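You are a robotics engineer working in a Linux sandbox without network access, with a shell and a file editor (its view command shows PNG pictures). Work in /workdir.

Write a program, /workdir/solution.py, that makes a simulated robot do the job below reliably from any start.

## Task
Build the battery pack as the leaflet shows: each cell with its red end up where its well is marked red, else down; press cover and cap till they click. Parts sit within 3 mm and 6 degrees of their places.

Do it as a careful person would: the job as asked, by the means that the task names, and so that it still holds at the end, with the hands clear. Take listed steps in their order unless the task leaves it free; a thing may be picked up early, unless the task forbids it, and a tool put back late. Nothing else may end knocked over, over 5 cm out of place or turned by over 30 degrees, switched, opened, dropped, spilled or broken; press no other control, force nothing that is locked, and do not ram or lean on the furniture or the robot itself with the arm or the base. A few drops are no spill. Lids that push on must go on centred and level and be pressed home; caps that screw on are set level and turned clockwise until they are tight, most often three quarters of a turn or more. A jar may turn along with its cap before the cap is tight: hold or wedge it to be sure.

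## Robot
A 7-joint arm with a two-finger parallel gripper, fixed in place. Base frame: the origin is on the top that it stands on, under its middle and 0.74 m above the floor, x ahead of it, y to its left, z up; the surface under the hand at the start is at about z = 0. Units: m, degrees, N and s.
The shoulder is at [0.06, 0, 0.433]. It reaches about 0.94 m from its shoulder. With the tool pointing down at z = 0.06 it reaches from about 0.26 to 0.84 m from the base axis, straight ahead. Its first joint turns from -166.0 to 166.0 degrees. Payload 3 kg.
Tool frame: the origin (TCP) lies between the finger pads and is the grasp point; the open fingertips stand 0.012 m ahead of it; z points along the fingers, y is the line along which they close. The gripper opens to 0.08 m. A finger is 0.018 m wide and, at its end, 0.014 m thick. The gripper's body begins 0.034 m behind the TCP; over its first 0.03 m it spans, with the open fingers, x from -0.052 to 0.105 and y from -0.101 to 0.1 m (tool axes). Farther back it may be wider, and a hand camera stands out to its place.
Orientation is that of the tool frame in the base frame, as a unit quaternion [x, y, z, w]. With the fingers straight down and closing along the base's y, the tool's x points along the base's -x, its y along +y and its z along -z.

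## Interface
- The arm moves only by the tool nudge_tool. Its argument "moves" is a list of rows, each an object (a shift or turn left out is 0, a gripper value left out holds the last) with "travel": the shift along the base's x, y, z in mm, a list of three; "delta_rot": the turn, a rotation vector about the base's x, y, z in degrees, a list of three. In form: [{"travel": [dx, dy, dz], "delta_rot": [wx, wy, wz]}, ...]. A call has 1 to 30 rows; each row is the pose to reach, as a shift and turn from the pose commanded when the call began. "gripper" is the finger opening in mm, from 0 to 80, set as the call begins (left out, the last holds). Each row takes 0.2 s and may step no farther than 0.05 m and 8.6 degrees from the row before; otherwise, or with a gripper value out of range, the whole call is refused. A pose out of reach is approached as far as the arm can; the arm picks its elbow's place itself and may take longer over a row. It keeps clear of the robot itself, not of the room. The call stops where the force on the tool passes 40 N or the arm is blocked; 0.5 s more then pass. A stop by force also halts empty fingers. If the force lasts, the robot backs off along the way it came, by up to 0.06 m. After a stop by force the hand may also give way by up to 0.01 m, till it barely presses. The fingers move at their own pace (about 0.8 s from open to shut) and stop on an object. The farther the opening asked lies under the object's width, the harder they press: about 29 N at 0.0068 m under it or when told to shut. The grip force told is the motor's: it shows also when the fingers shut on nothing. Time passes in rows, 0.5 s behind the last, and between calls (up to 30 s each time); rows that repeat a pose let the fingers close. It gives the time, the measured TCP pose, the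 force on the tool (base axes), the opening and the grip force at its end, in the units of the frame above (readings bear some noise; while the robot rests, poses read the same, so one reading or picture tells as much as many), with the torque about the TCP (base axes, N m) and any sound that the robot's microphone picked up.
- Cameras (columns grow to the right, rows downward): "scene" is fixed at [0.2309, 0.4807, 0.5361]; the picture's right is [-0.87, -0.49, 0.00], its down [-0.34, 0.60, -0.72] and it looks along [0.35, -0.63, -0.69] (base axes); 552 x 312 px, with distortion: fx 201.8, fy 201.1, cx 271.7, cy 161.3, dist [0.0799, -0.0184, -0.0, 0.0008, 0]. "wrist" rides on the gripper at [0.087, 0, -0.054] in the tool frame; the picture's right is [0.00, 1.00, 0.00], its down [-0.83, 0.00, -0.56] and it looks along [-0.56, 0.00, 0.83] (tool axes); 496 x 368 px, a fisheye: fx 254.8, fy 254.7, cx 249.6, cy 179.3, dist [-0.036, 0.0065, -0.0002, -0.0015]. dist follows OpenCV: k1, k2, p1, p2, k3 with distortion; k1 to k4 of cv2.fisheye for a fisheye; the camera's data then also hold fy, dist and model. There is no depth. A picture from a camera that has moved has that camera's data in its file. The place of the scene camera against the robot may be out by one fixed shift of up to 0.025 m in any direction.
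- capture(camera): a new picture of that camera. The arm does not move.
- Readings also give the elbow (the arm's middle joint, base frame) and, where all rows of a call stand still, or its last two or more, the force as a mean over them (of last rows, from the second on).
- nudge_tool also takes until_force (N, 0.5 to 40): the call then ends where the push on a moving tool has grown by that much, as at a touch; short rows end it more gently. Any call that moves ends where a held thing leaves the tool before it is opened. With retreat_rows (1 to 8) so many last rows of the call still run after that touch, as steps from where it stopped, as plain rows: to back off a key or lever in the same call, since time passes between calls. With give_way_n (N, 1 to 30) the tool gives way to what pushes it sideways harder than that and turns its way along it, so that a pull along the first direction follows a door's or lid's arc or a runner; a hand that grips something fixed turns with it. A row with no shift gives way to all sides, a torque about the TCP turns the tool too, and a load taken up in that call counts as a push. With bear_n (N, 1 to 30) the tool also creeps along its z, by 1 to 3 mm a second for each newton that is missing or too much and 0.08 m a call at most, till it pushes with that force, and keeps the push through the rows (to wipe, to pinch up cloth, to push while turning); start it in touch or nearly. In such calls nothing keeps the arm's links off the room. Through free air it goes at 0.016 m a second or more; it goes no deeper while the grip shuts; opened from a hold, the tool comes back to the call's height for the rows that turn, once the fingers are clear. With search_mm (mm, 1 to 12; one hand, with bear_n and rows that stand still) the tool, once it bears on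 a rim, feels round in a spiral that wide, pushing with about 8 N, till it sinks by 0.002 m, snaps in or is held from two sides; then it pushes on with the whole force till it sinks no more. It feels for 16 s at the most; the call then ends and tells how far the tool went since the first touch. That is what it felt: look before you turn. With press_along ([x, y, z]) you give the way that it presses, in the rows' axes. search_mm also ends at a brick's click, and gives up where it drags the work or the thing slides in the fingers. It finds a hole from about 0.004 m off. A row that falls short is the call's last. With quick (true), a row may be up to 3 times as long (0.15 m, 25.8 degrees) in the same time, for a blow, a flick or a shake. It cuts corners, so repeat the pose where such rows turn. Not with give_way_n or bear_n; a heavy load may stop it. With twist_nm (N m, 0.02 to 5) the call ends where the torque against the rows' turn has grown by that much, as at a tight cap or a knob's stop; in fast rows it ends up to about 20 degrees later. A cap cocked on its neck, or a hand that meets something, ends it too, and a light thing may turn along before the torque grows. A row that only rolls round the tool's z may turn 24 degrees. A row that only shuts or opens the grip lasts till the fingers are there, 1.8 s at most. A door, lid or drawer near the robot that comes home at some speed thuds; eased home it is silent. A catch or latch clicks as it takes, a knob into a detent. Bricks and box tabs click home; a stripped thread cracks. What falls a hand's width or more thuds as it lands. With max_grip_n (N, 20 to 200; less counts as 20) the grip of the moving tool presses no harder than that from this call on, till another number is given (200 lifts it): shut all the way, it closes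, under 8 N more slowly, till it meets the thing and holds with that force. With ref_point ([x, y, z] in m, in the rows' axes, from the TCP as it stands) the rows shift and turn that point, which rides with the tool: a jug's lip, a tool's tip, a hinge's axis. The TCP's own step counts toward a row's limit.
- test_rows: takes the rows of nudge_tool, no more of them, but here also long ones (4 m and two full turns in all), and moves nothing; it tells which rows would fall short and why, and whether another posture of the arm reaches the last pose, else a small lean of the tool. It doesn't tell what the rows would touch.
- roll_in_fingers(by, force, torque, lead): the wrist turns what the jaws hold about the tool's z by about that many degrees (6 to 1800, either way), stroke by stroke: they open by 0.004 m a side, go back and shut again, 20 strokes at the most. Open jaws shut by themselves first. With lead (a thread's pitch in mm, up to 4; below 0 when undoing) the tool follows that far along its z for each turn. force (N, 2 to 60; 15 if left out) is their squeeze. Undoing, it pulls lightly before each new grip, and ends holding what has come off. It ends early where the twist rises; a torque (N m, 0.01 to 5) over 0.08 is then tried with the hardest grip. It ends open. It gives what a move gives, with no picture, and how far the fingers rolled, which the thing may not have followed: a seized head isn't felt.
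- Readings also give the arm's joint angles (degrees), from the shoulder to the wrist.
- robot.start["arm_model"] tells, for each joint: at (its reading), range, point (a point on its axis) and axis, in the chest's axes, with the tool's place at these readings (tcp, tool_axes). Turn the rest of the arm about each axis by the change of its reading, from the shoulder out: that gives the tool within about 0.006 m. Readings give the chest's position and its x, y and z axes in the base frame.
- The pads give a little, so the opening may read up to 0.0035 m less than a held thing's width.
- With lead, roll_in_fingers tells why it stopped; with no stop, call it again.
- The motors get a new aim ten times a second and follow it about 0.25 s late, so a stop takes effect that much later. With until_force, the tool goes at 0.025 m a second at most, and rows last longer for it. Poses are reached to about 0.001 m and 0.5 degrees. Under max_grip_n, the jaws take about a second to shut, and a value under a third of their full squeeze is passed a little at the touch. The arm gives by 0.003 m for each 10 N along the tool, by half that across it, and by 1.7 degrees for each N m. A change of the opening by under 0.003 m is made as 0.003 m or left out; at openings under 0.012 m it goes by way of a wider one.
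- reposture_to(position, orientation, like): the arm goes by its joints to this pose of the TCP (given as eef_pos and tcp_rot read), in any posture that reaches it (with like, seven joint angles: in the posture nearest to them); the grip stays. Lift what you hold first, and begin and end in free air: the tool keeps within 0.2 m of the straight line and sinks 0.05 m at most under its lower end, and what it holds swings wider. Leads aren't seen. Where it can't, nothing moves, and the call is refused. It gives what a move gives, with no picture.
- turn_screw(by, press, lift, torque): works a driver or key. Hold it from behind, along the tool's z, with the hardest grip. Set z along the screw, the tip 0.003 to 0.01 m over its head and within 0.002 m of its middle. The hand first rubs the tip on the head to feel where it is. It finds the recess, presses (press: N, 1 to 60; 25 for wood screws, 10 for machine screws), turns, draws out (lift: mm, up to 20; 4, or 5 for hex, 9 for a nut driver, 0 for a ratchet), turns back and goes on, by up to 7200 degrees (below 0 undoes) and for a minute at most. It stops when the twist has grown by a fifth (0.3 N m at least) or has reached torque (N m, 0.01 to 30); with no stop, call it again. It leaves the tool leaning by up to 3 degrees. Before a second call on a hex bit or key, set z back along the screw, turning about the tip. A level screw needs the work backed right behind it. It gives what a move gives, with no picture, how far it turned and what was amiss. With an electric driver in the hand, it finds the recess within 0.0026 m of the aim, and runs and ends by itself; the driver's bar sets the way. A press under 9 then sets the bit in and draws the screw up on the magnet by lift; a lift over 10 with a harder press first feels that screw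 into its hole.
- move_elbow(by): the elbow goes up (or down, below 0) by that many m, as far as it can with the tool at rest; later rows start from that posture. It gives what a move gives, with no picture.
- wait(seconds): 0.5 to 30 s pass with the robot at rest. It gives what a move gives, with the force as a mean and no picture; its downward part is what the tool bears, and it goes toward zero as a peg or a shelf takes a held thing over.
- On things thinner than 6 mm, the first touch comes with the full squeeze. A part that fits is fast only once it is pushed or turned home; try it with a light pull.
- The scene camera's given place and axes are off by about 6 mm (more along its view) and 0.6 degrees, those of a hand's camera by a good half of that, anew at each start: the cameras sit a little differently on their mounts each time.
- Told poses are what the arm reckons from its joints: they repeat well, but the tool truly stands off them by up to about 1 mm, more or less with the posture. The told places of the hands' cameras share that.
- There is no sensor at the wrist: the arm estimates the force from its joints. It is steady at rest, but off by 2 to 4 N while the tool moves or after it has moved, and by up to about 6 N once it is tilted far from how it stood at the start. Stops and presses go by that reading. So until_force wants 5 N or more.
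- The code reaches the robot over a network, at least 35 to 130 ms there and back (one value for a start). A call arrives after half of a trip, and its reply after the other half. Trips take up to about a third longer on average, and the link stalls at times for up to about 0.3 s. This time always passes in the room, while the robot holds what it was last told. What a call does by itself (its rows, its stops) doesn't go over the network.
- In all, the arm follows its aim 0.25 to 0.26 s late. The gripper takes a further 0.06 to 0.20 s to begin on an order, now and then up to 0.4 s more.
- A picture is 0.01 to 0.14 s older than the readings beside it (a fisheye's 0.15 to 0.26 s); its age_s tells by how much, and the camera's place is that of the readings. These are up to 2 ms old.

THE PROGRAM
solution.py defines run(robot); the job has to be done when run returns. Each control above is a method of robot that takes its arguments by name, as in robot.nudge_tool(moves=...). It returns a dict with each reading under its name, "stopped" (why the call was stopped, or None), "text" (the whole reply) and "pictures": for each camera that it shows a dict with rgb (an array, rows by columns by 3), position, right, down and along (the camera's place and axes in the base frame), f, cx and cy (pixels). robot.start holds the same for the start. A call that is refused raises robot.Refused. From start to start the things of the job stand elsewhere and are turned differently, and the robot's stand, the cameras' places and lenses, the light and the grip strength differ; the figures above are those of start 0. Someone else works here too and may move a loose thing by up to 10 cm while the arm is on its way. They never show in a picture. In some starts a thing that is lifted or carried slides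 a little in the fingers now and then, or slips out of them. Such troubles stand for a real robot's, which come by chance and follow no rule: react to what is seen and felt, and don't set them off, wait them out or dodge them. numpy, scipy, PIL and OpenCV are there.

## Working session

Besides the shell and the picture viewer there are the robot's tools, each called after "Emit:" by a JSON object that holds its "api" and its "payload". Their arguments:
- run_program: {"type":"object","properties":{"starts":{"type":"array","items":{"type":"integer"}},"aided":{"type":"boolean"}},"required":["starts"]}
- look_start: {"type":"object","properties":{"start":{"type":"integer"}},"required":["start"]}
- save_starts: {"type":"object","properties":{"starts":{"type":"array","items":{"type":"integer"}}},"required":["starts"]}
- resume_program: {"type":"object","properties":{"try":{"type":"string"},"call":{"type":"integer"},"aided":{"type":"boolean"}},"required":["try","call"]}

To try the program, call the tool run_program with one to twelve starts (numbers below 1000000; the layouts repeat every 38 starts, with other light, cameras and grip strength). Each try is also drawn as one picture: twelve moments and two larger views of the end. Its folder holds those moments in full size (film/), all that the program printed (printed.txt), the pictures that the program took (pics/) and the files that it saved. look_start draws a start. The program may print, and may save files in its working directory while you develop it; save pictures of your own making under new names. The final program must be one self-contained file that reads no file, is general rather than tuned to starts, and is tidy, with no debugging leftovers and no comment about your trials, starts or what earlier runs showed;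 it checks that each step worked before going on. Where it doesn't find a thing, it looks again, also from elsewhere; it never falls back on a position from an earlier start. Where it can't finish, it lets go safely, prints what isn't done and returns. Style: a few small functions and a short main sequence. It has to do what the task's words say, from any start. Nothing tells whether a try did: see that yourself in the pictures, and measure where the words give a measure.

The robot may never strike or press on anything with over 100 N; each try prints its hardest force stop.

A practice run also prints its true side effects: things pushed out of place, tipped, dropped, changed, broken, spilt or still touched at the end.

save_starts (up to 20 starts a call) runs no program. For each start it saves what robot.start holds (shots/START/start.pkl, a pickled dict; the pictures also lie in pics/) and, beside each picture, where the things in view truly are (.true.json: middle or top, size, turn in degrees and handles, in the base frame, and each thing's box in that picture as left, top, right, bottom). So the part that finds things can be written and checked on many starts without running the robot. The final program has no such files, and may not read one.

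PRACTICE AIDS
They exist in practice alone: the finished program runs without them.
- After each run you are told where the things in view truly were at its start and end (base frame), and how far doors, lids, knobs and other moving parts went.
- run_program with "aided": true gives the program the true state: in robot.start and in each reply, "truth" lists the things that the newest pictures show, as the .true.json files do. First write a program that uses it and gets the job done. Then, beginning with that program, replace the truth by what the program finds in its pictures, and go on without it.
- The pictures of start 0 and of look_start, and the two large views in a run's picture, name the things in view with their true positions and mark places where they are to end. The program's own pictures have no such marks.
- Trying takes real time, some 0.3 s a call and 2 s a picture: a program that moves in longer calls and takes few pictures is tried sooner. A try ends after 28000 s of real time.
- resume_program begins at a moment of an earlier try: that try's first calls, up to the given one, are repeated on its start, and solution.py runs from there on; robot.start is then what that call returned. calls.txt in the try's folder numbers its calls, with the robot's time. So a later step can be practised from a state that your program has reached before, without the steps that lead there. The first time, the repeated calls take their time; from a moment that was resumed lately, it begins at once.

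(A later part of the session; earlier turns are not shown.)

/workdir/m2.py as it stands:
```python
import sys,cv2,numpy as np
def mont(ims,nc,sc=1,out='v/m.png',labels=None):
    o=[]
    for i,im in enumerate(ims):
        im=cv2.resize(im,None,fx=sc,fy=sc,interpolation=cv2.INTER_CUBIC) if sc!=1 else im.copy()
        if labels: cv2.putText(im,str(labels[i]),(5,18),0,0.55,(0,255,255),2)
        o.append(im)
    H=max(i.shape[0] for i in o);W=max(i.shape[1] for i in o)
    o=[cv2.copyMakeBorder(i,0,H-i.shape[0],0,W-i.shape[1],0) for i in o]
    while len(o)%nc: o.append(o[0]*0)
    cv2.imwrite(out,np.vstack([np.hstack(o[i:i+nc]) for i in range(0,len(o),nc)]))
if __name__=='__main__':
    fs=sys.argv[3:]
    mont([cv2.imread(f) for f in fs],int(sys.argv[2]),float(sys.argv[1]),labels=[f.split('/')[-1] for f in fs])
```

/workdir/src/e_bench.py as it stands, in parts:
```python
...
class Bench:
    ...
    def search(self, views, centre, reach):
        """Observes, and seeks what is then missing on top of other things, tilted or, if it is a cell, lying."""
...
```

```bash
cd /workdir && cat src/e_bench.py src/dev.py src/x_drop.py brief.py t21.py t22.py
```

```text
# ---------------------------------------------------------------- the bench

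def best_find(part, views, centre, reach):
    """The pose of a part that shows plainly in the views, or None."""
    (T, score), = scan(part, views, centre, reach, 1)
    T, match = fit(part, T, views, UPRIGHT, (8, 6, 4, 3, 2, 2))
    note("find", part.name, fmt(T), score, match)  #D
    return pose(*T[:2, 3], 0, numbers(T)[3]) if score * match > 0.25 else None


def find_case(arm):
    """Looks all round for the case, from where the hand is and then from either side."""
    reach, bearing, z, twist = polar(arm.pose)[:4]
    for swing in (0, -0.6, 0.6):
        for turn in (twist, -120 * DEG, 0, 120 * DEG):
            arm.travel(from_polar(min(reach, 0.4) if swing else reach, bearing + swing, max(z, 0.33), turn), 0.33)
            case = best_find(CASE, [arm.look()], pose(*arm.pose[:2, 3]), 0.45)
            if case is not None:
                return case
    raise Setback("the case was not found")


def survey(arm, case, twist=0.0):
    """Views of the table all round the case."""
    views = []
    for x, y in ((-0.2, 0.1), (-0.2, -0.1), (0.2, -0.1), (0.2, 0.1)):
        reach, bearing = polar(case @ pose(x, y) @ DOWN)[:2]
        spot = np.clip(reach, 0.33, 0.6), np.clip(bearing, -2.5, 2.5), 0.27
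        arm.travel(from_polar(*spot, twist - WRIST_MIDDLE, 20 * DEG), 0.27, gripper=80)
        views.append(arm.look())
    return views


def circle(arm, case):
    """Close views of the case from several sides."""
    reach, bearing = polar(case @ DOWN)[:2]
    views = []
    for twist, z, back, pitch in ((90, 0.16, 0, 0), (0, 0.14, -0.02, -15), (-90, 0.11, 0.03, 0), (0, 0.1, 0.03, 0)):
        arm.travel(from_polar(reach, bearing, z, twist * DEG, pitch * DEG) @ pose(-back), 0.1)
        views.append(arm.look())
    return views


def calibrate(arm, case, views):
    """Fits the camera's mount and the case's pose together. Gives the case, with x towards its latch."""
    x, match = adjust(CASE, views, lambda x, view: inv(view.camera @ pose(*x[:6])) @ case @ pose(*x[6:]),
                      [0.01] * 3 + [0.02] * 3 + [0.02, 0.02, 0, 0.2], (12, 8, 5, 3, 2, 2))
    note("calib", fmt(pose(*x[:6])), fmt(case @ pose(*x[6:])), match)  #D
    if match < 0.5:
        raise Setback("the case could not be measured")
    arm.mount, case = arm.mount @ pose(*x[:6]), case @ pose(*x[6:])
    for view in views:
        view.camera = view.tool @ arm.mount
    latch, solids = line((61, -10, 28), (61, 10, 28), (1, 0, 0), RED)[:, 0], moved(case, CASE.solids)
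    return max(CASE.turned(case), key=lambda T: colour_at(apply(T, latch), views, solids) @ RED)


def solids_of(things):
    return [solid for part, T in things for solid in moved(T, part.solids)]


def on_seat(part, T, seat):
    off = inv(seat) @ T
    return norm(off[:3, 3]) < 0.004 and tilt(off) < 3 * DEG and (not part.turns or abs(numbers(off)[3]) < 4 * DEG)


def colours_agree(part, T, views):
    """Whether a cap shows orange, and a standing cell the right end."""
    if part is CAP:
        red, _, blue = colour_at(apply(T, disc(0, 0, 14.8, 10, RED)[:, 0]), views)
        return red > 1.3 * blue
    if part.turns or tilt(T) > 30 * DEG:
        return True
    end = apply(T, np.concatenate([disc(0, 0, 43, 7, RED), disc(0, 0, 39, 11, RED)])[:, 0])
    return (redness(colour_at(end, views, moved(T, part.solids))) > 0.12) == (part is RED_CELL)


def shows_sleeve(part, T, views):
    """Whether the views show a cell's colours, the right way round, at that pose."""
    middle, axis = apply(T, np.array([[0, 0, CELL_HEIGHT / 2]])), T[None, :3, 2] * (1 if part is RED_CELL else -1)
    least = 1.2 + 1.2 * sum(view.shows(middle) for view in views)
    return likeness(middle, axis, views) > max(least, likeness(middle, -axis, views))


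def red_wells(case, views):
    """The wells that are marked red."""
    solids = moved(case, CASE.solids)
    marks = {well: apply(case, disc(*well, FLOOR / MM, 4, RED)[:, 0]) for well in WELLS}
    wells = [well for well, mark in marks.items() if redness(colour_at(mark, views, solids)) > 0.2]
    if len(wells) != SUPPLY[RED_CELL]:
        raise Setback("the marks of the wells could not be read")
    return wells


class Bench:
    """What is known of the things on the table. A thing is a part and its pose."""

    def __init__(self, arm):
        self.arm = arm
        case = find_case(arm)
        far = survey(arm, case)
        case = best_find(CASE, far, case, 0.15)
        if case is None:
            raise Setback("the case was not found")
        close = circle(arm, case)
        self.case = calibrate(arm, case, far + close)
        self.red_wells = red_wells(self.case, close)
        leaflet = best_find(LEAFLET, far, case, 0.5)
        self.fixed = [] if leaflet is None else [(LEAFLET, leaflet)]
        self.pack, self.loose = [(CASE, self.case)], []
        self.doubted = []                                   # poses at which a part was sought in vain
        self.observe(far, case, 0.5)
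        self.bounds = [T[:2, 3] for _, T in self.loose]     # the table reaches at least this far

    def others(self, part=None, T=None):
        """All things but that part at about T."""
        return [(kind, at) for kind, at in self.fixed + self.pack + self.loose if kind is not part or apart(at, T) > 0.015]

    def forget(self, part, T):
        self.loose = [(kind, at) for kind, at in self.loose if kind is not part or apart(at, T) > 0.015]

    def recall(self, part, T):
        """Where the part that was at T has last been seen, if that is close by."""
        for kind, at in self.loose:
            if kind is part and apart(at, T) < 0.012:
                return pose(*(at - T)[:3, 3]) @ T
        raise Setback(f"the {part.name} is no longer where it was")

    def missing(self, part):
        return SUPPLY[part] - sum(kind is part for kind, _ in self.pack + self.loose)

    def cross(self, goal, **options):
        """Takes the hand, with what it holds, over everything to a pose above the goal."""
        arm = self.arm
        points = lattice(HAND + fingers(0.08) + (moved(arm.held, arm.load.solids) if arm.load else []), 0.02)
        top = lattice(solids_of(self.pack + self.loose), 1)[:, 2].max()
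        height = top + 0.015 + max(T[2, 3] - apply(T, points)[:, 2].min() for T in (arm.aim, goal))
        for height in height + np.arange(0, 0.15, 0.02):
            way = arm.path(crossing(arm.aim, goal, height))
            if min(gap(apply(at_least(T, height), points), solids_of(self.fixed)) for T in way) > 0.008:
                break
        arm.travel(at_least(goal, height), height, **options)

    def clear_spots(self, part):
        """Poses in which a part could stand on the table with room around it."""
        solids, centre = BASE + solids_of(self.others()), self.case[:2, 3]
        spots = [pose(*(centre + share * (end - centre))) for end in self.bounds for share in (0.5, 0.65, 0.8, 0.95)]
        spots.sort(key=lambda T: abs(polar(T)[0] - 0.48) / 4 - gap(apply(T, np.array([[0, 0, 0.02], [0, 0, 0.08]])), solids))
        poses = [T @ pose(yaw=yaw * DEG) for T in spots[:4] for yaw in range(0, 360, 30)]
        return [T for T in poses if gap(apply(T, lattice(part.solids)), solids) > 0.005] or poses

    def settled(self, part, T):
        """The pose of a part that stands at about T on the table or in a hole; None if it can't be standing there."""
        floor = 0
        for kind, at in self.others():
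            if kind.floor is not None and not part.turns:
                if gap(np.array([[*T[:2, 3], at[2, 3] + 0.01]]), moved(at, kind.solids)) < 0:
                    floor = at[2, 3] + kind.floor
        return pose(*T[:2, 3], floor, numbers(T)[3]) if tilt(T) < 4 * DEG and T[2, 3] < floor + 0.005 else None

    def measure(self, part, T, views, spans=(6, 4, 3, 2, 2), loosely=False):
        """Fits a part near a pose. Gives its pose and match, which is 0 if its colours are wrong."""
        stands = [(kind, at) for kind, at in self.loose if kind is STAND and part is not STAND]
        others, standing = solids_of(stands + self.fixed + self.pack), self.settled(part, T)
        start = T if standing is None else standing
        T, match = fit(part, start, views, FREE if loosely or standing is None else LEVEL, spans, others)
        return T, match * colours_agree(part, T, views)

    def vacant(self, part, T, room=0.0):
        """Whether a part could be at T: where nothing else is, or as a cell in a hole."""
        def nested(holder, cell, at):
            return holder.floor is not None and not cell.turns and tilt(at) < 60 * DEG

        things = [(kind, at) for kind, at in self.others() if not nested(kind, part, T) and not nested(part, kind, at)]
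        return gap(lattice(moved(T, part.solids)), solids_of(things) + [TABLE]) > room

    def admit(self, part, T, match):
        """Lists a loose part if it shows plainly; in an odd place, the more plainly the oftener it was missed there."""
        odd = self.settled(part, T) is None
        doubt = bool(part.turns) + sum(apart(T, at) < 0.015 for at in self.doubted)
        if match > 0.5 + 0.08 * odd * doubt and self.vacant(part, T, -0.002 * odd):
            self.loose.append((part, T))
            note("  seen", part.name, fmt(T), match)  #D

    def observe(self, views, centre, reach):
        """Brings the loose things up to date, as far as the views show them within reach of centre."""
        for part, count in SUPPLY.items():
            if sum(kind is part for kind, _ in self.pack) >= count:
                continue
            shown = [T for kind, T in self.loose if kind is part and apart(T, centre) < reach
                     and any(view.shows(apply(T, lattice(part.solids, 1))).mean() > 0.6 for view in views)]
            for T in shown:
                self.forget(part, T)
            guesses = shown + [T for T, score in scan(part, views, pose(*centre[:2, 3]), reach, 3 * count) if score > 0.4]
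            guesses += [T @ pose(yaw=np.pi / 2) for T in guesses if part is CAP]
            for T, match in sorted((self.measure(part, T, views) for T in guesses), key=lambda found: -found[1]):
                self.admit(part, T, match)

    def grope(self, part, T, views):
        """Fits a part that may be tilted any way, from a rough pose and from others near it. Gives the best fit."""
        best, middle = self.measure(part, T, views, (4, 3, 2, 2), True), part.solids[0][0]
        for spans in [(10, 8, 6, 4, 3, 2, 2)] * 12:
            nudge = middle @ pose(*RANDOM.normal(0, [0.002] * 3 + [8 * DEG] * 3)) @ inv(middle)
            found = self.measure(part, (best[0] if best[1] > 0.3 else T) @ nudge, views, spans, True)
            best = max(best, found, key=lambda found: found[1])
        return best

    def search(self, views, centre, reach):
        """Observes, and seeks what is then missing on top of other things, tilted or, if it is a cell, lying."""
        self.observe(views, centre, reach)
        for part in [part for part in SUPPLY if part.grasps and self.missing(part) > 0]:
            scans = [scan(part, views, pose(*centre[:2, 3], z), reach, 5) for z in np.arange(0, 0.07, 0.015)]
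            guesses = [T for T, _ in sorted(itertools.chain(*scans), key=lambda guess: -guess[1]) if self.vacant(part, T, -0.004)][:8]
            if not part.turns:
                guesses += scan_cell(part, views, centre, reach, 6, solids_of(self.others()))
            for T, match in sorted((self.grope(part, T, views) for T in guesses), key=lambda found: -found[1]):
                note("   cand", part.name, fmt(T), match, part.turns or likeness(apply(T, np.array([[0, 0, CELL_HEIGHT / 2]])), T[None, :3, 2] * (1 if part is RED_CELL else -1), views)[0]) if match > 0.45 else 0  #D
                if self.missing(part) > 0 and (part.turns or shows_sleeve(part, T, views)):
                    standing = self.settled(part, T)
                    self.admit(part, T if standing is None else standing, match)

    def look_around(self, spot):
        """Searches the table round a spot, from three sides."""
        reach, bearing = polar(spot)[:2]
        views = []
        for twist in (-110, 0, 110):
            self.cross(from_polar(np.clip(reach, 0.36, 0.7), bearing, 0.16, twist * DEG), gripper=80)
            views.append(self.arm.look())
        self.search(views, spot, 0.2)

    def find(self, part):
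        """A loose part of that kind: a fallen one if there is one, else the nearest. Surveys the table if none is known."""
        for twist in (0, -90 * DEG, None):
            poses = [T for kind, T in self.loose if kind is part]
            if poses:
                return min(poses, key=lambda T: apart(T, self.case) - tilt(T) - 20 * max(0, T[2, 3] - STAND.floor))
            if twist is not None:
                self.search(survey(self.arm, self.case, twist), self.case, 0.55)
        raise Setback(f"no {part.name} was found")

    def seat(self, guide, offset):
        return dict(self.pack)[guide] @ offset

    def adopt(self, part, seat):
        """Takes a loose part that sits on the seat into the pack. Gives whether there was one."""
        for kind, T in self.loose:
            T = min(kind.turned(T), key=lambda turned: norm(turned - seat))
            if kind is part and on_seat(part, T, seat):
                self.forget(part, T)
                self.pack.append((part, pose(*T[:2, 3], seat[2, 3], numbers(T)[3])))
                return True
        return False

    def track(self, guide, view, solids=()):
        """Measures a part of the pack anew."""
        index = [part for part, _ in self.pack].index(guide)
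        others = solids_of(self.pack[:index] + self.pack[index + 1:]) + list(solids)
        T, match = fit(guide, self.pack[index][1], [view], LEVEL / 100, (3, 2, 2), others)
        note("  track", guide.name, fmt(inv(self.case) @ T)[:4], match)  #D
        if match > 0.5:
            self.pack[index] = guide, T


import pickle, sys, time
LOG = []
def fmt(T):
    if T is None: return None
    n = numbers(T); return np.r_[n[:3] / MM, n[3:] / DEG].round(1).tolist()
def note(*a):
    s = ' '.join('%.2f' % v if isinstance(v, (float, np.floating)) else str(v) for v in a)
    TEXT.append('[%d] ' % len(LOG) + s)
TEXT = []
_look = Arm.look
def look(self):
    r = self.robot.capture(camera="wrist"); pic = r["pictures"]["wrist"]
    LOG.append((sys._getframe(1).f_code.co_name, pic, self.pose, self.opening, self.mount, r.get('truth'), self.state['time']))
    return View(pic, self.pose, self.mount, self.opening)
Arm.look = look
_attempt = Arm.attempt
SKIP = ('stopped','text','time','eef_pos','tcp_rot','wrist_force','wrist_torque','gripper_width','finger_force','joint angles','elbow','chest position','chest axes','truth','pictures',"joints allow a turn about the tool's z of")
def attempt(self, *goals, **o):
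    ok = _attempt(self, *goals, **o); s = self.state
    extra = {k: v for k, v in s.items() if k not in SKIP and 'mean' not in k and not k.startswith('stopped')}
    err = (self.pose - goals[-1])[:3, 3] / MM
    why = (s['stopped'] or '').split(': ', 1)[-1].replace("the force on the tool changed by as much as was asked; the commanded pose now lies on the row's line, as far along as the tool got", 'TOUCH')
    if (why and (why != 'TOUCH' or sys._getframe(1).f_code.co_name != 'enter')) or extra or 'bear_n' in o or o.get('gripper') == 0 or norm(err) > 2.5:
        note('   mv t=%.0f' % s['time'], o, 'err', err.round(1), why[:150], extra or '', 'F', s['wrist_force'], 'w', round(s['gripper_width'] / MM, 1), s['finger_force'])
    return ok
Arm.attempt = attempt
_run = run
def run(robot):
    t = time.process_time()
    try: _run(robot)
    except Exception:
        import traceback; note(traceback.format_exc()); print(traceback.format_exc().splitlines()[-1])
    finally:
        note('cpu', time.process_time() - t)
        pickle.dump(LOG, open('log.pkl', 'wb')); open('notes.txt', 'w').write('\n'.join(TEXT) + '\n')
import random
RNG = random.Random()
_cross = Bench.cross
def cross(self, goal, **options):
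    arm = self.arm
    if arm.load and sys._getframe(1).f_code.co_name == 'insert' and RNG.random() < (0.4 if not arm.load.turns else OTHERS) and cross.count < 6:
        cross.count += 1
        height = max(0.087 + arm.aim[2, 3], goal[2, 3] + 0.07)
        way = arm.path(crossing(arm.aim, goal, height), 0.6)
        k = RNG.randrange(4, len(way) + 1)
        arm.attempt(*way[:k])
        name, arm.load = arm.load.name, None
        arm.state = arm.robot.nudge_tool(moves=arm.rows([arm.aim] * 3), gripper=80)
        note('DROP', name, k, len(way), fmt(arm.pose)[:3])
        raise Setback('it was dropped')
    return _cross(self, goal, **options)
cross.count = 0
OTHERS = 0.0
Bench.cross = cross
import sys,re,glob,numpy as np
for f in sorted(glob.glob(f'runs/{sys.argv[1]}*/notes.txt'),key=lambda f:int(f.split('start')[1].split('/')[0])):
    pk=[]; out=[]; lo={}
    for l in open(f):
        l=l.rstrip()
        if '] ==' in l: pk.append(0)
        if '  peck' in l: pk[-1]+=1
        m=re.search(r'cost (\S+) (\S+) unreached (\d+) (\d+)',l)
        if m and (float(m.group(1))+float(m.group(2))>5 or int(m.group(3))+int(m.group(4))>0): out.append(l)
        if 'SETBACK' in l or 'Traceback' in l or 'Error' in l or 'out of reach' in l or 'thud' in l: out.append(l)
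        m=re.search(r'\]\s+(near|gripped|seated) .*\] (\S+)$',l)
        if m: lo[m.group(1)]=min(lo.get(m.group(1),1),float(m.group(2)))
        m=re.search(r'in hand .*\] (\S+) (\S+)',l)
        if m: lo['hand']=min(lo.get('hand',1),float(m.group(1)))
    print(f.split('/')[1],'pecks',''.join(str(p) if p<10 else '(%d)'%p for p in pk),lo,'unwinds',open(f).read().count('unwound'))
    for l in out[:14]: print('     ',re.sub(r'\s+',' ',l)[:190])
from dv import *
import re
def setup(run):
    V=views(run); b=Bench.__new__(Bench); b.loose=[]; b.fixed=[]; b.doubted=[]
    txt=open(f'runs/{run}/notes.txt').read()
    n=eval(re.search(r'calib \[.*?\] (\[.*?\])',txt).group(1)); b.case=pose(*np.array(n[:3])*MM,n[3]*DEG); b.pack=[(CASE,b.case),(SPACER,raised(b.case,FLOOR))]
    M=inv(V[-1].tool)@V[-1].camera
    for v in V: v.camera=v.tool@M
    return V,b
if __name__=='__main__':
    V,b=setup('018_start17')
    vs=V[23:26]
    for T,sc in scan(LYING,vs,pose(.5,-.27,.011),.2,4): print(fmt(T),sc)
    T0=scan(LYING,vs,pose(.519,-.284,.011),.02,1)[0][0]
    ims=[]
    for part in (RED_CELL,WHITE_CELL):
        T,m=b.measure(part,T0@LAID[part],vs,(12,8,6,4,3,2,2),True); print(part.name,fmt(T),m)
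        for v in vs:
            u=v.pixels(apply(inv(v.camera),T0[:3,3])); ims.append(draw(v,[(part,T)],6,(u[0]-45,u[1]-45,u[0]+45,u[1]+45)))
    mont(ims,3)
    vs=V[40:43]; print([(fmt(T),s) for T,s in scan(RED_CELL,vs,pose(.348,-.277),.03,1)]); print(b.measure(RED_CELL,pose(.348,-.277),vs)[1]); b.observe(vs,pose(.348,-.277),.2)
from t21 import *
import dv
exec(open('/workdir/src/f_job.py').read())
def full(run, surveys=(1,5)):
    V,b=setup(run); txt=open(f'runs/{run}/notes.txt').read()
    m=re.search(r'find leaflet (\[.*?\])',txt)
    if m:
        n=eval(m.group(1)); b.fixed=[(LEAFLET,pose(n[0]*MM,n[1]*MM,0,n[3]*DEG))]
    far=[v for v in V if v.tag=='survey'][:4]
    dv.QUIET=True; b.observe(far,b.case,.5); dv.QUIET=False; b.bounds=[T[:2,3] for _,T in b.loose]
    return V,b
class FakeArm:
    def __init__(s,v): s.mount=inv(v.tool)@v.camera; s.tried=[]
    def unwind(s): pass
    def reaches(s,*a): return True
if __name__=='__main__':
    V,b=full('023_start6')
    b.loose=[(k,T) for k,T in b.loose if k is not SPACER and not (k is RED_CELL and apart(T,pose(.425,.29))<.01)]
    b.search(V[18:21],pose(.425,.2477),.2)
    for k,T in b.loose: print(k.name,fmt(T))
    T=b.find(RED_CELL); part=RED_CELL
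    solids=[TABLE]+PLINTH+solids_of(b.others(part,T))
    for g in SLANTED+OVERHEAD:
        out=[]
        for s in part.turned(T):
            tool=s@g.tool
            out.append((round(strain(tool,g.width+.016,solids),1),round(gap(apply(tool,HAND_POINTS),solids)/MM),round(gap(apply(tool,lattice(fingers(g.width+.016),.004)),solids)/MM),round(polar(tool)[3]/DEG)))
        print(g.width,[out[i] for i in (0,1,11)])
```

```bash
cd /workdir && cat > n.sh <<'EOF'
#!/bin/bash
# n.sh run from to [pattern] [width]
P=${4:-"  seen|track|in hand|lowered|seated|peck|unwound|cand|gripper.: 0.0"}
awk -v a=$2 -v b=$3 '{n=substr($1,2,length($1)-2)+0} n>=a && n<=b' runs/$1/notes.txt | grep -v -E "$P" | sed "s/{.out of reach, approached as far as the arm can.: //; s/(1 is at the shoulder)//" | cut -c1-${5:-200}
EOF
chmod +x n.sh; cat dv.py show.py; ./n.sh 027_start6 9 400
```

```text
import sys,pickle,time
QUIET=False
for f in ('a_geom','b_parts','c_vision','d_arm','e_bench'): exec(open(f'/workdir/src/{f}.py').read())
from m2 import mont
def fmt(T,k=1): n=numbers(T); return np.r_[n[:3]/MM,n[3:]/DEG].round(k).tolist()
NOM=np.eye(4); NOM[:3,:3]=Rotation.from_matrix(np.array([[0,1,0],[-0.8264,0,-0.5631],[-0.5631,0,0.8264]]).T).as_matrix(); NOM[:3,3]=.087,0,-.054
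def views(run,mount=None):
    L=pickle.load(open(f'/workdir/runs/{run}/log.pkl','rb')); out=[]
    for tag,pic,tool,w,m,truth,t in L:
        v=View(pic,tool,m if mount is None else mount,w); v.tag=tag; v.w=w; v.truth=truth; v.t=t; out.append(v)
    return out
def startview(s):
    d=pickle.load(open(f'/workdir/shots/{s}/start.pkl','rb')); T=pose(*d['eef_pos']); T[:3,:3]=Rotation.from_quat(d['tcp_rot']).as_matrix()
    return View(d['pictures']['wrist'],T,NOM,.08)
def draw(v,items=(),sc=2,crop=None):
    im=cv2.resize(v.lens['rgb'][:,:,::-1],None,fx=sc,fy=sc,interpolation=cv2.INTER_CUBIC)
    for part,T in items:
        o=part.outline((inv(T)@v.camera)[:3,3]); P=apply(T,o[:,0]); P=P[v.shows(P,moved(T,part.solids))]
        for u in v.pixels(apply(inv(v.camera),P)): cv2.circle(im,tuple(((u+.5)*sc-.5).round().astype(int)),1,(255,255,0),-1)
    if crop: im=im[int(crop[1]*sc):int(crop[3]*sc),int(crop[0]*sc):int(crop[2]*sc)]
    return im
def note(*a): QUIET or print(*['%.2f'%v if isinstance(v,(float,np.floating)) else v for v in a])
from dv import *
run=sys.argv[1]; V=views(run); idx=[int(a) for a in sys.argv[4:]]
mont([draw(V[i-1],[],float(sys.argv[3])) for i in idx],int(sys.argv[2]),labels=[f'{i} {V[i-1].tag}' for i in idx])
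[9] calib [-2.0, -1.4, -5.2, 0.1, 0.1, 0.1] [459.8, 200.1, -0.0, -0.1, 0.0, 0.0] 0.83
[9] find leaflet [501.9, 425.6, -0.2, 1.9, -0.0, 0.0] 0.79 1.00
[9] == spacer [0.0, 0.0, 14.3]
[9]   plan spacer [293.6, 300.7, 0.0, 32.9, 0.0, -0.0] grasp [0.0, 0.0, 33.0, 0.0, 0.0, 0.0] cost 0.22 0.25 unreached 0 0 twists [64. 72.]
[11]   near [293.1, 300.7, -0.0, 33.0, 0.0, 0.0] 0.91
[12]   gripped [-0.1, 0.1, -0.3, 0.1, 0.1, 0.1] 0.86
[14]    mv t=77 {'until_force': 6} err [ 0.6 -0.2  0.9] TOUCH  F [-0.9, 0.1, 2.9] w 56.80 40.80
[15] == red-up cell [-39.0, 13.0, 0.0]
[15]   plan red-up cell [425.6, 289.9, -0.0, 90.0, 0.0, 0.0] grasp [0.0, 0.0, 44.0, 0.0, 0.0, 0.0] cost 0.02 0.16 unreached 0 0 twists [ -7. -44.]
[17]   near [424.8, 290.6, -0.0, 90.0, 0.0, 0.0] 0.85
[18]   gripped [0.8, 0.2, -0.1, -0.0, 0.1, -0.1] 0.78
[18] DROP red-up cell 6 8 [425.5, 250.4, 130.6]
[18] SETBACK it was dropped [425.5, 250.4, 130.6, -75.3, -0.1, 179.8]
[21] == red-up cell [-39.0, 13.0, 0.0]
[21]   plan red-up cell [425.7, 262.5, 11.3, 89.7, 89.3, 0.0] grasp [-4.0, 0.0, 21.5, 0.0, -90.0, 0.0] cost 4.42 0.00 unreached 0 0 twists [-7.  1.]
[23]   near [425.6, 259.1, 13.2, 89.7, 88.5, -0.1] 0.76
[24]   gripped [5.2, -0.2, -2.3, -0.5, 6.3, 0.3] 0.68
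[25]    mv t=158 {'until_force': 6} err [ 0.8 -0.2 14.6] TOUCH  F [0.8, -0.2, -0.1] w 21.20 41.30
[26] == red-up cell [-39.0, 13.0, 0.0]
[26]   unwinding [-0.8, -9.4, 47.5, 151.6, 12.0, 35.4, -53.7]
[26]   plan red-up cell [315.3, 239.3, 10.6, 89.8, 87.2, 0.0] grasp [-5.5, 0.0, 36.0, 0.0, -40.0, 0.0] cost 2.67 2.29 unreached 0 0 twists [ 2. 82.]
[28]   near [315.8, 239.8, 12.2, -90.2, 85.7, 178.8] 0.78
[28]    mv t=176 {'until_force': 8} err [0.  0.1 0.5]  {'the wrist leant on something, up to 11 N': ''} F [5.3, -0.1, 3.9] w 40.00 0.10
[29]   gripped [0.5, 0.3, -0.5, -0.6, 1.7, 1.0] 0.60
[30]    mv t=190 {'until_force': 6} err [ 0.3 -0.  13. ] TOUCH  F [0.2, 0.4, 3.9] w 21.20 41.50
[31] == red-up cell [-39.0, 13.0, 0.0]
[31]   plan red-up cell [444.6, 280.9, 0.0, 60.0, 0.0, 0.0] grasp [0.0, 0.0, 44.0, 0.0, 0.0, 0.0] cost 0.07 0.16 unreached 0 0 twists [ 21. -44.]
[33]   near [443.6, 281.2, -0.0, 60.0, 0.0, 0.0] 0.96
[34]   gripped [0.9, -0.1, 0.6, 0.1, -0.1, 0.1] 0.85
[34] SETBACK the red-up cell slipped from the fingers [443.2, 281.2, 120.9, -120.1, 0.1, -179.9]
[37] == red-up cell [-39.0, 13.0, 0.0]
[37]   plan red-up cell [437.7, 281.8, 0.0, 120.0, 0.0, 0.0] grasp [0.0, 0.0, 44.0, 0.0, 0.0, 0.0] cost 0.13 0.16 unreached 0 0 twists [-38. -44.]
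[39]   near [437.8, 282.5, -0.0, 120.0, 0.0, 0.0] 0.88
[40]   gripped [0.1, -0.0, -0.1, 0.1, 0.1, 0.1] 0.83
[40] DROP red-up cell 7 7 [421.2, 212.6, 131.0]
[40] SETBACK it was dropped [421.2, 212.6, 131.0, -60.1, -0.1, -179.9]
[43] == red-up cell [-13.0, -13.0, 0.0]
[43]   plan red-up cell [649.9, 151.7, 0.0, 60.0, 0.0, 0.0] grasp [0.0, 0.0, 44.0, 0.0, 0.0, 0.0] cost 0.00 0.38 unreached 0 0 twists [ -1. -19.]
[45]   near [650.1, 152.5, -0.0, 60.0, 0.0, 0.0] 0.92
[46]   gripped [0.1, 0.1, -0.0, 0.1, 0.1, -0.1] 0.82
[46] SETBACK the red-up cell slipped from the fingers [599.5, 168.1, 131.3, -112.6, -0.3, 180.0]
[49] == red-up cell [-13.0, -13.0, 0.0]
[49]   plan red-up cell [608.4, 165.0, 11.2, 160.1, 89.0, 180.0] grasp [-4.0, 0.0, 21.5, 0.0, -90.0, 0.0] cost 0.33 0.01 unreached 0 0 twists [80.  1.]
[51]   near [612.2, 162.1, 11.1, 160.1, 84.8, 178.7] 0.03
[51] SETBACK the red-up cell is not where it was seen [629.0, 156.9, 36.1, 160.1, -1.1, -179.7]
[54] == red-up cell [-13.0, -13.0, 0.0]
[54]   plan red-up cell [697.3, 104.8, 12.3, 97.8, 88.3, -180.0] grasp [-5.5, 0.0, 36.0, 0.0, -40.0, 0.0] cost 5.21 2.23 unreached 0 0 twists [133.  66.]
[56]   near [697.8, 104.6, 13.9, 97.8, 90.0, -179.2] 0.66
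[57]   gripped [0.9, 0.4, -0.6, -0.9, 0.3, 0.7] 0.66
[58]    mv t=387 {'until_force': 6} err [-0.2 -0.1 13.2] TOUCH  F [0.1, -0.5, 3.1] w 21.00 41.00
[59] == red-up cell [-13.0, -13.0, 0.0]
[59]   unwinding [-43.9, 74.4, 96.5, 145.1, -75.9, 80.8, 4.9]
[59]   plan red-up cell [304.2, 296.7, -0.0, 90.0, 0.0, 0.0] grasp [0.0, 0.0, 44.0, 0.0, 0.0, 0.0] cost 0.02 0.38 unreached 0 0 twists [  6. -19.]
[61]   near [303.0, 296.5, -0.0, 90.0, -0.0, -0.0] 0.91
[62]   gripped [0.9, -0.0, 0.2, 0.2, -0.4, -0.1] 0.84
[62] DROP red-up cell 9 12 [397.3, 236.1, 130.8]
[62] SETBACK it was dropped [397.3, 236.1, 130.8, -90.3, 0.4, 179.8]
[65] == red-up cell [-13.0, -13.0, 0.0]
[65]   plan red-up cell [703.7, 142.3, -0.0, 60.0, 0.0, 0.0] grasp [0.0, 0.0, 44.0, 0.0, 0.0, 0.0] cost 0.01 0.38 unreached 0 0 twists [ -3. -19.]
[67]   near [703.7, 142.5, -0.0, 60.0, 0.0, 0.0] 0.94
[68]   gripped [1.2, -0.1, 0.3, -0.1, 0.1, -0.3] 0.89
[68] SETBACK the red-up cell slipped from the fingers [703.7, 142.3, 122.3, -119.9, -0.1, 179.8]
[71] == red-up cell [-13.0, -13.0, 0.0]
[71]   plan red-up cell [708.5, 141.9, 0.0, 30.0, 0.0, 0.0] grasp [0.0, 0.0, 44.0, 0.0, 0.0, 0.0] cost 0.10 0.38 unreached 0 0 twists [ 27. -19.]
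[73]   near [708.9, 142.4, -0.0, 30.0, 0.0, 0.0] 0.98
[74]   gripped [0.6, -0.0, -0.2, 0.1, -0.3, 0.1] 0.94
[74] SETBACK the red-up cell slipped from the fingers [592.1, 175.2, 131.4, -123.3, 0.2, -179.9]
[77] == red-up cell [-13.0, -13.0, 0.0]
[77]   plan red-up cell [636.4, 158.1, 11.3, 141.7, 89.2, 180.0] grasp [-5.5, 0.0, 36.0, 0.0, -40.0, 0.0] cost 4.25 2.42 unreached 0 0 twists [ 96. 112.]
[79]   near [636.5, 158.5, 12.2, 141.7, 86.4, 179.6] 0.85
[80]   gripped [-0.9, -0.6, 1.0, 0.7, 3.6, -0.6] 0.65
[81]    mv t=552 {'until_force': 6} err [ 0.9 -0.1 13.1] TOUCH  F [3.8, -1.0, 4.4] w 21.20 41.00
[82] == red-up cell [-13.0, -13.0, 0.0]
[82]   plan red-up cell [444.6, 279.9, 0.0, 30.0, 0.0, 0.0] grasp [0.0, 0.0, 44.0, 0.0, 0.0, 0.0] cost 0.18 0.38 unreached 0 0 twists [ 51. -19.]
[84]   near [443.9, 281.0, -0.0, 30.0, 0.0, 0.0] 0.93
[85]   gripped [0.4, -0.0, -0.0, -0.1, -0.2, 0.2] 0.90
[87] == red-up cell [13.0, 13.0, 0.0]
[87]   plan red-up cell [215.8, 43.9, -0.0, -30.0, 0.0, 0.0] grasp [0.0, 0.0, 44.0, 0.0, 45.0, 0.0] cost 2.57 3.67 unreached 0 0 twists [ 91. -18.]
[89]   near [215.9, 43.7, -0.0, -30.0, 0.0, 0.0] 0.76
[90]   gripped [0.7, -0.0, 0.1, -0.1, 0.1, 0.1] 0.65
[92] == red-up cell [39.0, -13.0, 0.0]
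[100] SETBACK no red-up cell was found [596.5, 268.3, 269.9, -63.5, -20.0, -180.0]
[103] == red-up cell [39.0, -13.0, 0.0]
[111] SETBACK no red-up cell was found [595.6, 268.0, 270.3, -63.6, -20.0, -179.9]
[114] == red-up cell [39.0, -13.0, 0.0]
[122] SETBACK no red-up cell was found [595.4, 268.1, 270.1, -63.4, -20.3, -179.9]
[125] == red-up cell [39.0, -13.0, 0.0]
[133] SETBACK no red-up cell was found [596.8, 268.9, 269.8, -63.6, -20.0, -179.8]
[133] cpu 559.95
```

```bash
cd /workdir && grep -h "SLID" runs/*/notes.txt | cut -c1-100 | head -70; echo; grep -c "slipped" runs/*/notes.txt | grep -v ":0"; ls runs | wc -l
```

```text
[54]   in hand [ 0.2 -0.2 -1.  -0.1] 0.70 0.86 SLID
[66]   in hand [ 1.6 -1.1  0.2 -0.1] 0.36 0.55 SLID
[59]   in hand [ 1.2 -0.2 -1.   0. ] 0.54 0.78 SLID
[60]   in hand [ 1.3 -1.  -0.5  0. ] 0.68 0.90 SLID
[67]   in hand [ 0.1 -0.5 -0.3 -0.1] 0.55 0.79 SLID
[61]   in hand [ 0.8 -0.7 -0.4 -0.1] 0.70 0.85 SLID
[44]   in hand [ 1.6 -1.3 -0.5 -0.2] 0.55 0.73 SLID
[59]   in hand [ 1.2 -0.2 -1.   0.1] 0.55 0.75 SLID
[66]   in hand [ 0.9 -0.7 -0.2 -0.2] 0.64 0.83 SLID
[68]   in hand [ 1.1 -1.4 -0.8 -0. ] 0.35 0.61 SLID
[48]   in hand [ 0.8 -0.4  0.5 -0. ] 0.73 0.90 SLID
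[70]   in hand [ 0.6 -0.4  0.2  0.3] 0.42 0.60 SLID
[59]   in hand [ 0.2 -0.5  0.6  0.1] 0.63 0.83 SLID
[66]   in hand [ 1.4 -1.3 -0.3 -0.1] 0.31 0.75 SLID
[72]   in hand [ 0.7 -0.6 -0.4 -0.2] 0.61 0.78 SLID
[59]   in hand [ 1.2 -1.2 -0.  -0.1] 0.65 0.90 SLID
[39]   in hand [ 0.5 -0.3 -1.2 -0.1] 0.63 0.81 SLID
[44]   in hand [ 0.8 -0.7 -1.2 -0.1] 0.51 0.69 SLID
[54]   in hand [ 0.8 -0.3 -1.6 -0. ] 0.56 0.72 SLID
[30]   in hand [-0.5 -0.2  4.1  0. ] 0.51 0.89 SLID
[45]   in hand [ 0.6 -0.5 -1.1 -0.1] 0.62 0.77 SLID
[73]   in hand [ 0.8 -0.6  1.9 -0.1] 0.56 0.91 SLID
[68]   in hand [ 0.8 -1.  -0.3 -0.1] 0.39 0.65 SLID
[74]   in hand [ 1.6 -1.5 -1.7 -0.2] 0.58 0.80 SLID
[15]   in hand [ 0.3 -0.1  0.9 -0.1] 0.62 0.95 SLID
[45]   in hand [ 1.8 -1.1 -0.8 -0.1] 0.54 0.71 SLID
[14]   in hand [-0.3  0.1  0.5 -0.1] 0.63 0.85 SLID
[13]   in hand [-0.7  0.7 -0.1  0. ] 0.71 0.89 SLID
[44]   in hand [ 1.  -0.7 -1.5 -0.2] 0.54 0.71 SLID
[71]   in hand [0.5 0.1 1.2 0.1] 0.42 0.67 SLID
[59]   in hand [ 0.7  1.  -2.5 -0.1] 0.44 0.90 SLID
[66]   in hand [ 0.4 -0.5 -0.  -0.2] 0.66 0.84 SLID
[71]   in hand [-0.8  1.6  2.8 -0.1] 0.37 0.93 SLID
[63]   in hand [ 0.2 -0.4 -1.  -0.2] 0.41 0.66 SLID
[59]   in hand [-0.4  0.3 -0.9 -0.1] 0.64 0.80 SLID
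[76]   in hand [-0.2  0.4  0.1 -0.2] 0.71 0.88 SLID
[66]   in hand [-0.1 -0.1  0.4  0. ] 0.66 0.81 SLID
[72]   in hand [ 0.8 -0.5 -0.  -0.1] 0.61 0.81 SLID
[13]   in hand [-1.5  1.2  0.  -0.2] 0.47 0.81 SLID
[50]   in hand [ 0.9 -0.9  1.5  0.1] 0.45 0.73 SLID
[60]   in hand [ 1.4 -1.  -0.3  0.1] 0.64 0.88 SLID
[66]   in hand [ 0.9 -0.9 -0.3 -0.3] 0.52 0.72 SLID
[67]   in hand [ 0.5 -1.5 -1.4 -0.1] 0.30 0.56 SLID
[76]   in hand [ 1.2 -1.2 -0.7 -0.2] 0.50 0.69 SLID
[14]   in hand [-0.4  0.3 -1.  -0. ] 0.60 0.79 SLID
[39]   in hand [ 0.1  0.1 -1.2 -0. ] 0.67 0.83 SLID
[49]   in hand [ 1.4 -0.9 -2.5 -0.1] 0.50 0.71 SLID
[54]   in hand [ 0.2 -0.1 -1.1 -0. ] 0.68 0.84 SLID
[156]   in hand [ 0.1 -0.4  1.   0. ] 0.50 0.66 SLID
[157]   in hand [ 0.5 -0.2 -1.3 -0. ] 0.46 0.61 SLID
[193]   in hand [-0.4 -0.7  0.3 -0.6] 0.30 0.64 SLID
[59]   in hand [ 1.  -1.  -0.2 -0.1] 0.64 0.87 SLID
[59]   in hand [ 1.3 -1.  -0.2  0. ] 0.67 0.91 SLID
[65]   in hand [ 0.8 -0.8 -0.2 -0.2] 0.61 0.76 SLID
[14]   in hand [-0.5 -0.   0.1 -0. ] 0.52 0.89 SLID
[59]   in hand [ 0.9 -0.7 -0.5 -0. ] 0.74 0.90 SLID
[66]   in hand [ 2.  -1.  -0.7  0.1] 0.37 0.60 SLID
[13]   in hand [-0.8  0.5 -0.1 -0.1] 0.69 0.89 SLID
[59]   in hand [ 0.4  0.2 -1.   0. ] 0.60 0.82 SLID
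[72]   in hand [ 0.7 -0.4  2.   0.2] 0.65 0.95 SLID
[63]   in hand [ 1.1 -0.2 -0.9  0. ] 0.64 0.85 SLID
[69]   in hand [ 0.1 -0.5  0.5 -0.8] 0.42 0.66 SLID
[20]   in hand [-0.2 -0.   1.5 -0.1] 0.37 0.79 SLID
[55]   in hand [ 1.2 -0.5 -0.5 -0.1] 0.43 0.64 SLID
[65]   in hand [ 0.9  0.  -1.   0. ] 0.56 0.80 SLID
[72]   in hand [ 0.6 -0.7 -0.1 -0.2] 0.59 0.80 SLID
[72]   in hand [ 0.8 -0.7  1.2 -0.1] 0.76 0.95 SLID
[71]   in hand [ 0.2  0.6 -0.8 -0. ] 0.70 1.00 SLID
[39]   in hand [-0.1  0.  -0.8 -0.1] 0.62 0.82 SLID
[59]   in hand [ 0.9 -0.1 -0.9  0. ] 0.56 0.81 SLID

runs/020_start12/notes.txt:1
runs/021_start13/notes.txt:1
runs/022_start28/notes.txt:1
runs/023_start32/notes.txt:2
runs/023_start6/notes.txt:1
runs/023_start8/notes.txt:1
runs/027_start6/notes.txt:4
runs/027_start8/notes.txt:2
90
```

```bash
cd /workdir && ls runs/027_start6 runs/027_start6/film | head -40; grep -n -i "left the tool\|slip" runs/027_start6/calls.txt | head; sed -n 1,30p runs/027_start6/calls.txt | cut -c1-200; cat runs/027_start6/printed.txt | tail -20
```

```text
runs/027_start6:
calls.txt
film
film.png
log.pkl
notes.txt
pics
printed.txt
solution.py

runs/027_start6/film:
00_0s.png
01_30s.png
02_76s.png
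03_135s.png
04_176s.png
05_228s.png
06_289s.png
07_360s.png
08_451s.png
09_656s.png
10_823s.png
11_1048s.png
1 0.1 s test_rows
2 1.9 s nudge_tool
3 2.0 s capture
4 4.0 s test_rows
5 8.1 s nudge_tool
6 8.2 s capture
7 8.3 s test_rows
8 11.0 s nudge_tool
9 11.1 s capture
10 11.3 s test_rows
11 14.5 s nudge_tool
12 14.7 s capture
13 14.8 s test_rows
14 17.3 s nudge_tool
15 17.4 s capture
16 18.0 s test_rows
17 21.0 s nudge_tool
18 21.2 s capture
19 21.3 s test_rows
20 25.4 s nudge_tool
21 25.5 s capture
22 25.6 s test_rows
23 29.7 s nudge_tool
24 29.8 s capture
25 30.0 s test_rows
26 34.0 s nudge_tool
27 34.1 s capture
28 55.4 s test_rows
29 55.5 s test_rows
30 55.7 s test_rows
Trying again, as it was dropped.
solution.py:914: UserWarning: Gimbal lock detected. Setting third angle to zero since it is not possible to uniquely determine all angles.
  note("  plan", part.name, fmt(starts[start]), "grasp", fmt(grasp.tool @ DOWN), "cost", take[best, start], put[best, seat], "unreached", np.isinf(take).sum(), np.isinf(put).sum(), "twists", np.round([polar(P @ grasp.tool)[3] / DEG for P in (starts[start], seats[seat])]))  #D
Trying again, as the red-up cell slipped from the fingers.
Trying again, as it was dropped.
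Trying again, as the red-up cell slipped from the fingers.
Trying again, as the red-up cell is not where it was seen.
Trying again, as it was dropped.
Trying again, as the red-up cell slipped from the fingers.
Trying again, as the red-up cell slipped from the fingers.
Trying again, as no red-up cell was found.
Trying again, as no red-up cell was found.
Trying again, as no red-up cell was found.
Trying again, as no red-up cell was found.
Stopped, as the red-up cell could not be put in. Still to be put in: cover, link board, red-up cell, white-up cell, cap.
```

```bash
cd /workdir && grep "slipped" runs/*/notes.txt | cut -c1-160; echo; python - <<'EOF'
import glob,re,numpy as np
for f in sorted(glob.glob('/workdir/runs/02*/notes.txt')):
    part=None; n=0
    for l in open(f):
        if '] ==' in l: part=l.split('== ')[1].split(' [')[0]
        m=re.search(r'in hand \[(.*?)\] (\S+) (\S+)',l)
        if m:
            x=np.array(m.group(1).split(),float)
            if abs(x[0])>2 or abs(x[1])>1.5 or abs(x[2])>3: print(f.split('/')[3],part,l.strip())
EOF
ls runs
```

```text
runs/020_start12/notes.txt:[53] SETBACK the white-up cell slipped from the fingers [532.6, 169.5, 129.5, -118.8, 0.1, -179.7]
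runs/021_start13/notes.txt:[38] SETBACK the white-up cell slipped from the fingers [217.7, -105.9, 129.0, 150.1, -15.0, 179.6]
runs/022_start28/notes.txt:[12] SETBACK the spacer slipped from the fingers [409.6, 249.1, 118.1, 179.7, -0.5, -180.0]
runs/023_start32/notes.txt:[38] SETBACK the white-up cell slipped from the fingers [460.0, 213.3, 129.0, -119.9, -0.1, -179.9]
runs/023_start32/notes.txt:[89] SETBACK the white-up cell slipped from the fingers [145.4, 229.6, 128.6, -89.9, -15.1, -179.7]
runs/023_start6/notes.txt:[18] SETBACK the red-up cell slipped from the fingers [425.0, 247.7, 129.6, -73.5, -0.1, 179.9]
runs/023_start8/notes.txt:[53] SETBACK the white-up cell slipped from the fingers [262.4, 318.7, 129.6, -89.8, -0.1, -179.9]
runs/027_start6/notes.txt:[34] SETBACK the red-up cell slipped from the fingers [443.2, 281.2, 120.9, -120.1, 0.1, -179.9]
runs/027_start6/notes.txt:[46] SETBACK the red-up cell slipped from the fingers [599.5, 168.1, 131.3, -112.6, -0.3, 180.0]
runs/027_start6/notes.txt:[68] SETBACK the red-up cell slipped from the fingers [703.7, 142.3, 122.3, -119.9, -0.1, 179.8]
runs/027_start6/notes.txt:[74] SETBACK the red-up cell slipped from the fingers [592.1, 175.2, 131.4, -123.3, 0.2, -179.9]
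runs/027_start8/notes.txt:[23] SETBACK the red-up cell slipped from the fingers [145.5, 408.9, 129.2, -49.6, -15.1, 179.9]
runs/027_start8/notes.txt:[34] SETBACK the red-up cell slipped from the fingers [194.8, 658.1, 128.7, -60.0, 0.0, -179.7]

020_start12 cap [77]   in hand [  2.5  -2.5 -10.3   0.1] 0.81 0.61
020_start13 cover [70]   in hand [ 2.8 -0.1 -2.   0.1] 0.42 0.55
020_start9 red-up cell [24]   in hand [ 3.5 -2.5  4.9 -0.3] 0.81 0.41
020_start9 cap [71]   in hand [-0.8  1.6  2.8 -0.1] 0.37 0.93 SLID
021_start16 cap [71]   in hand [ 1.3 -1.5 -8.2  0.1] 0.88 0.94
021_start17 red-up cell [24]   in hand [ 2.7 -2.2  4.  -0.2] 0.79 0.55
021_start17 white-up cell [44]   in hand [ 1.8 -1.6 -1.7 -0.3] 0.65 0.64
021_start17 cap [72]   in hand [ 1.8 -1.8 -5.4 -0.3] 0.81 0.68
021_start18 red-up cell [29]   in hand [ 1.5 -1.9 12.3  0.2] 0.85 0.41
021_start18 white-up cell [55]   in hand [ 2.4 -1.4  3.2 -0. ] 0.75 0.60
021_start19 cap [72]   in hand [ 2.4 -2.4 -5.  -0.3] 0.74 0.70
021_start20 cap [81]   in hand [ 1.7  3.3 -2.  -0. ] 0.93 0.52
021_start20 cap [82]   in hand [ 3.6  1.9 -1.5  0.3] 0.89 0.55
021_start21 red-up cell [29]   in hand [-0.7  0.3  3.2 -0.1] 0.63 0.65
021_start21 cover [205]   in hand [ 3.   0.4 -7.  -0.1] 0.42 0.43
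021_start22 cap [72]   in hand [ 0.3 -0.3 -3.6  0.1] 0.84 0.78
022_start18 red-up cell [24]   in hand [ 3.1 -2.2  4.9  0.4] 0.82 0.46
022_start18 red-up cell [29]   in hand [ 2.  -1.3  4.1  0.1] 0.73 0.58
022_start21 red-up cell [30]   in hand [ 0.7 -0.6  4.4 -0.1] 0.69 0.60
022_start21 white-up cell [50]   in hand [ 5.2 -3.5  9.1 -0.4] 0.74 0.56
022_start26 white-up cell [44]   in hand [ 9.2 -8.2 -6.   0.2] 0.58 0.46
022_start26 cap [71]   in hand [ 1.5 -2.4 -7.1  0.1] 0.74 0.59
022_start26 cap [72]   in hand [  3.8  -5.4 -19.2   0.1] 0.77 0.62
022_start27 white-up cell [58]   in hand [ 6.  -4.7 -3.8  0.2] 0.67 0.62
022_start27 cap [80]   in hand [ 6.6  0.  -1.1 -0.8] 0.82 0.55
022_start27 cap [81]   in hand [ 4.9  1.9 -3.9 -0.4] 0.85 0.60
022_start28 red-up cell [30]   in hand [ 1.1 -1.6 13.9 -0.4] 0.73 0.41
022_start29 white-up cell [44]   in hand [ 14.8 -12.4  -8.5  -0.2] 0.67 0.35
023_start31 spacer [15]   in hand [0.1 6.4 0.4 0.1] 0.06 0.83 SLID
023_start31 red-up cell [25]   in hand [ 2.3 -1.7  3.5  0. ] 0.79 0.56
023_start32 red-up cell [24]   in hand [ 1.5 -2.2 12.8 -0.2] 0.86 0.36
023_start34 red-up cell [34]   in hand [ 2.1 -2.5 13.4 -0.2] 0.90 0.33
023_start35 cap [71]   in hand [ 2.6 -3.4 -4.4 -0.1] 0.51 0.55
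023_start36 cap [76]   in hand [  2.4  -2.5 -10.7   0. ] 0.80 0.52
023_start37 cap [71]   in hand [ 1.1 -1.3 -6.7  0.1] 0.80 0.59
023_start7 spacer [19]   in hand [ 0.4 -0.8  3.1 -0. ] 0.25 0.82 SLID
023_start8 white-up cell [44]   in hand [ 6.6 -4.9 -4.4 -0.2] 0.62 0.57
026_start20 None [42]   in hand [ 6.9 -4.8  3.1 -1.1] 0.73 0.38
027_start20 red-up cell [24]   in hand [ 2.  -1.6  3.4 -0.1] 0.88 0.57
027_start3 white-up cell [67]   in hand [ 1.1 -0.7 -4.5 -0.3] 0.47 0.52
027_start3 white-up cell [94]   in hand [ 2.  -1.9 -3.5 -0.3] 0.35 0.48
027_start32 red-up cell [24]   in hand [ 1.8 -2.8 13.8 -0.3] 0.67 0.37
027_start32 red-up cell [40]   in hand [-1.4  0.6 -3.4  0.5] 0.71 0.72
027_start6 red-up cell [25]   in hand [ 1.5 -1.9  4.2 -0.3] 0.53 0.66
027_start6 red-up cell [58]   in hand [ 0.8 -0.4 -4.2 -0. ] 0.46 0.54
027_start6 red-up cell [91]   in hand [-1.1  0.5  3.7 -0. ] 0.86 0.64
027_start7 red-up cell [39]   in hand [-1.3  0.4 18.   0. ] 0.81 0.77
027_start7 red-up cell [49]   in hand [ 2.4 -1.9 -0.9 -0.1] 0.57 0.72 SLID
027_start7 red-up cell [79]   in hand [ 2.1 -1.6  4.9 -0.4] 0.86 0.58
027_start8 red-up cell [30]   in hand [-3.7  6.1 14.9 -0.2] 0.30 0.69 SLID
027_start8 red-up cell [54]   in hand [ 1.1  2.2 -0.2 -0.1] 0.22 0.80 SLID
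002_start1
004_start1
005_start1
006_start1
007_start1
008_start13
008_start15
008_start5
008_start7
009_start0
009_start7
010_start0
010_start4
011_start0
011_start2
011_start3
011_start7
012_start0
012_start2
012_start3
012_start7
013_start1
013_start10
013_start11
013_start4
013_start5
013_start6
013_start8
013_start9
014_start11
015_start7
016_start7
017_start11
018_start12
018_start14
018_start15
018_start16
018_start17
018_start19
019_start5
020_start11
020_start12
020_start13
020_start9
021_start13
021_start14
021_start15
021_start16
021_start17
021_start18
021_start19
021_start20
021_start21
021_start22
022_start18
022_start21
022_start23
022_start24
022_start25
022_start26
022_start27
022_start28
022_start29
022_start30
023_start0
023_start2
023_start31
023_start32
023_start33
023_start34
023_start35
023_start36
023_start37
023_start6
023_start7
023_start8
024_start6
025_start6
026_start1
026_start10
026_start20
026_start3
026_start4
026_start5
027_start20
027_start3
027_start32
027_start6
027_start7
027_start8
```

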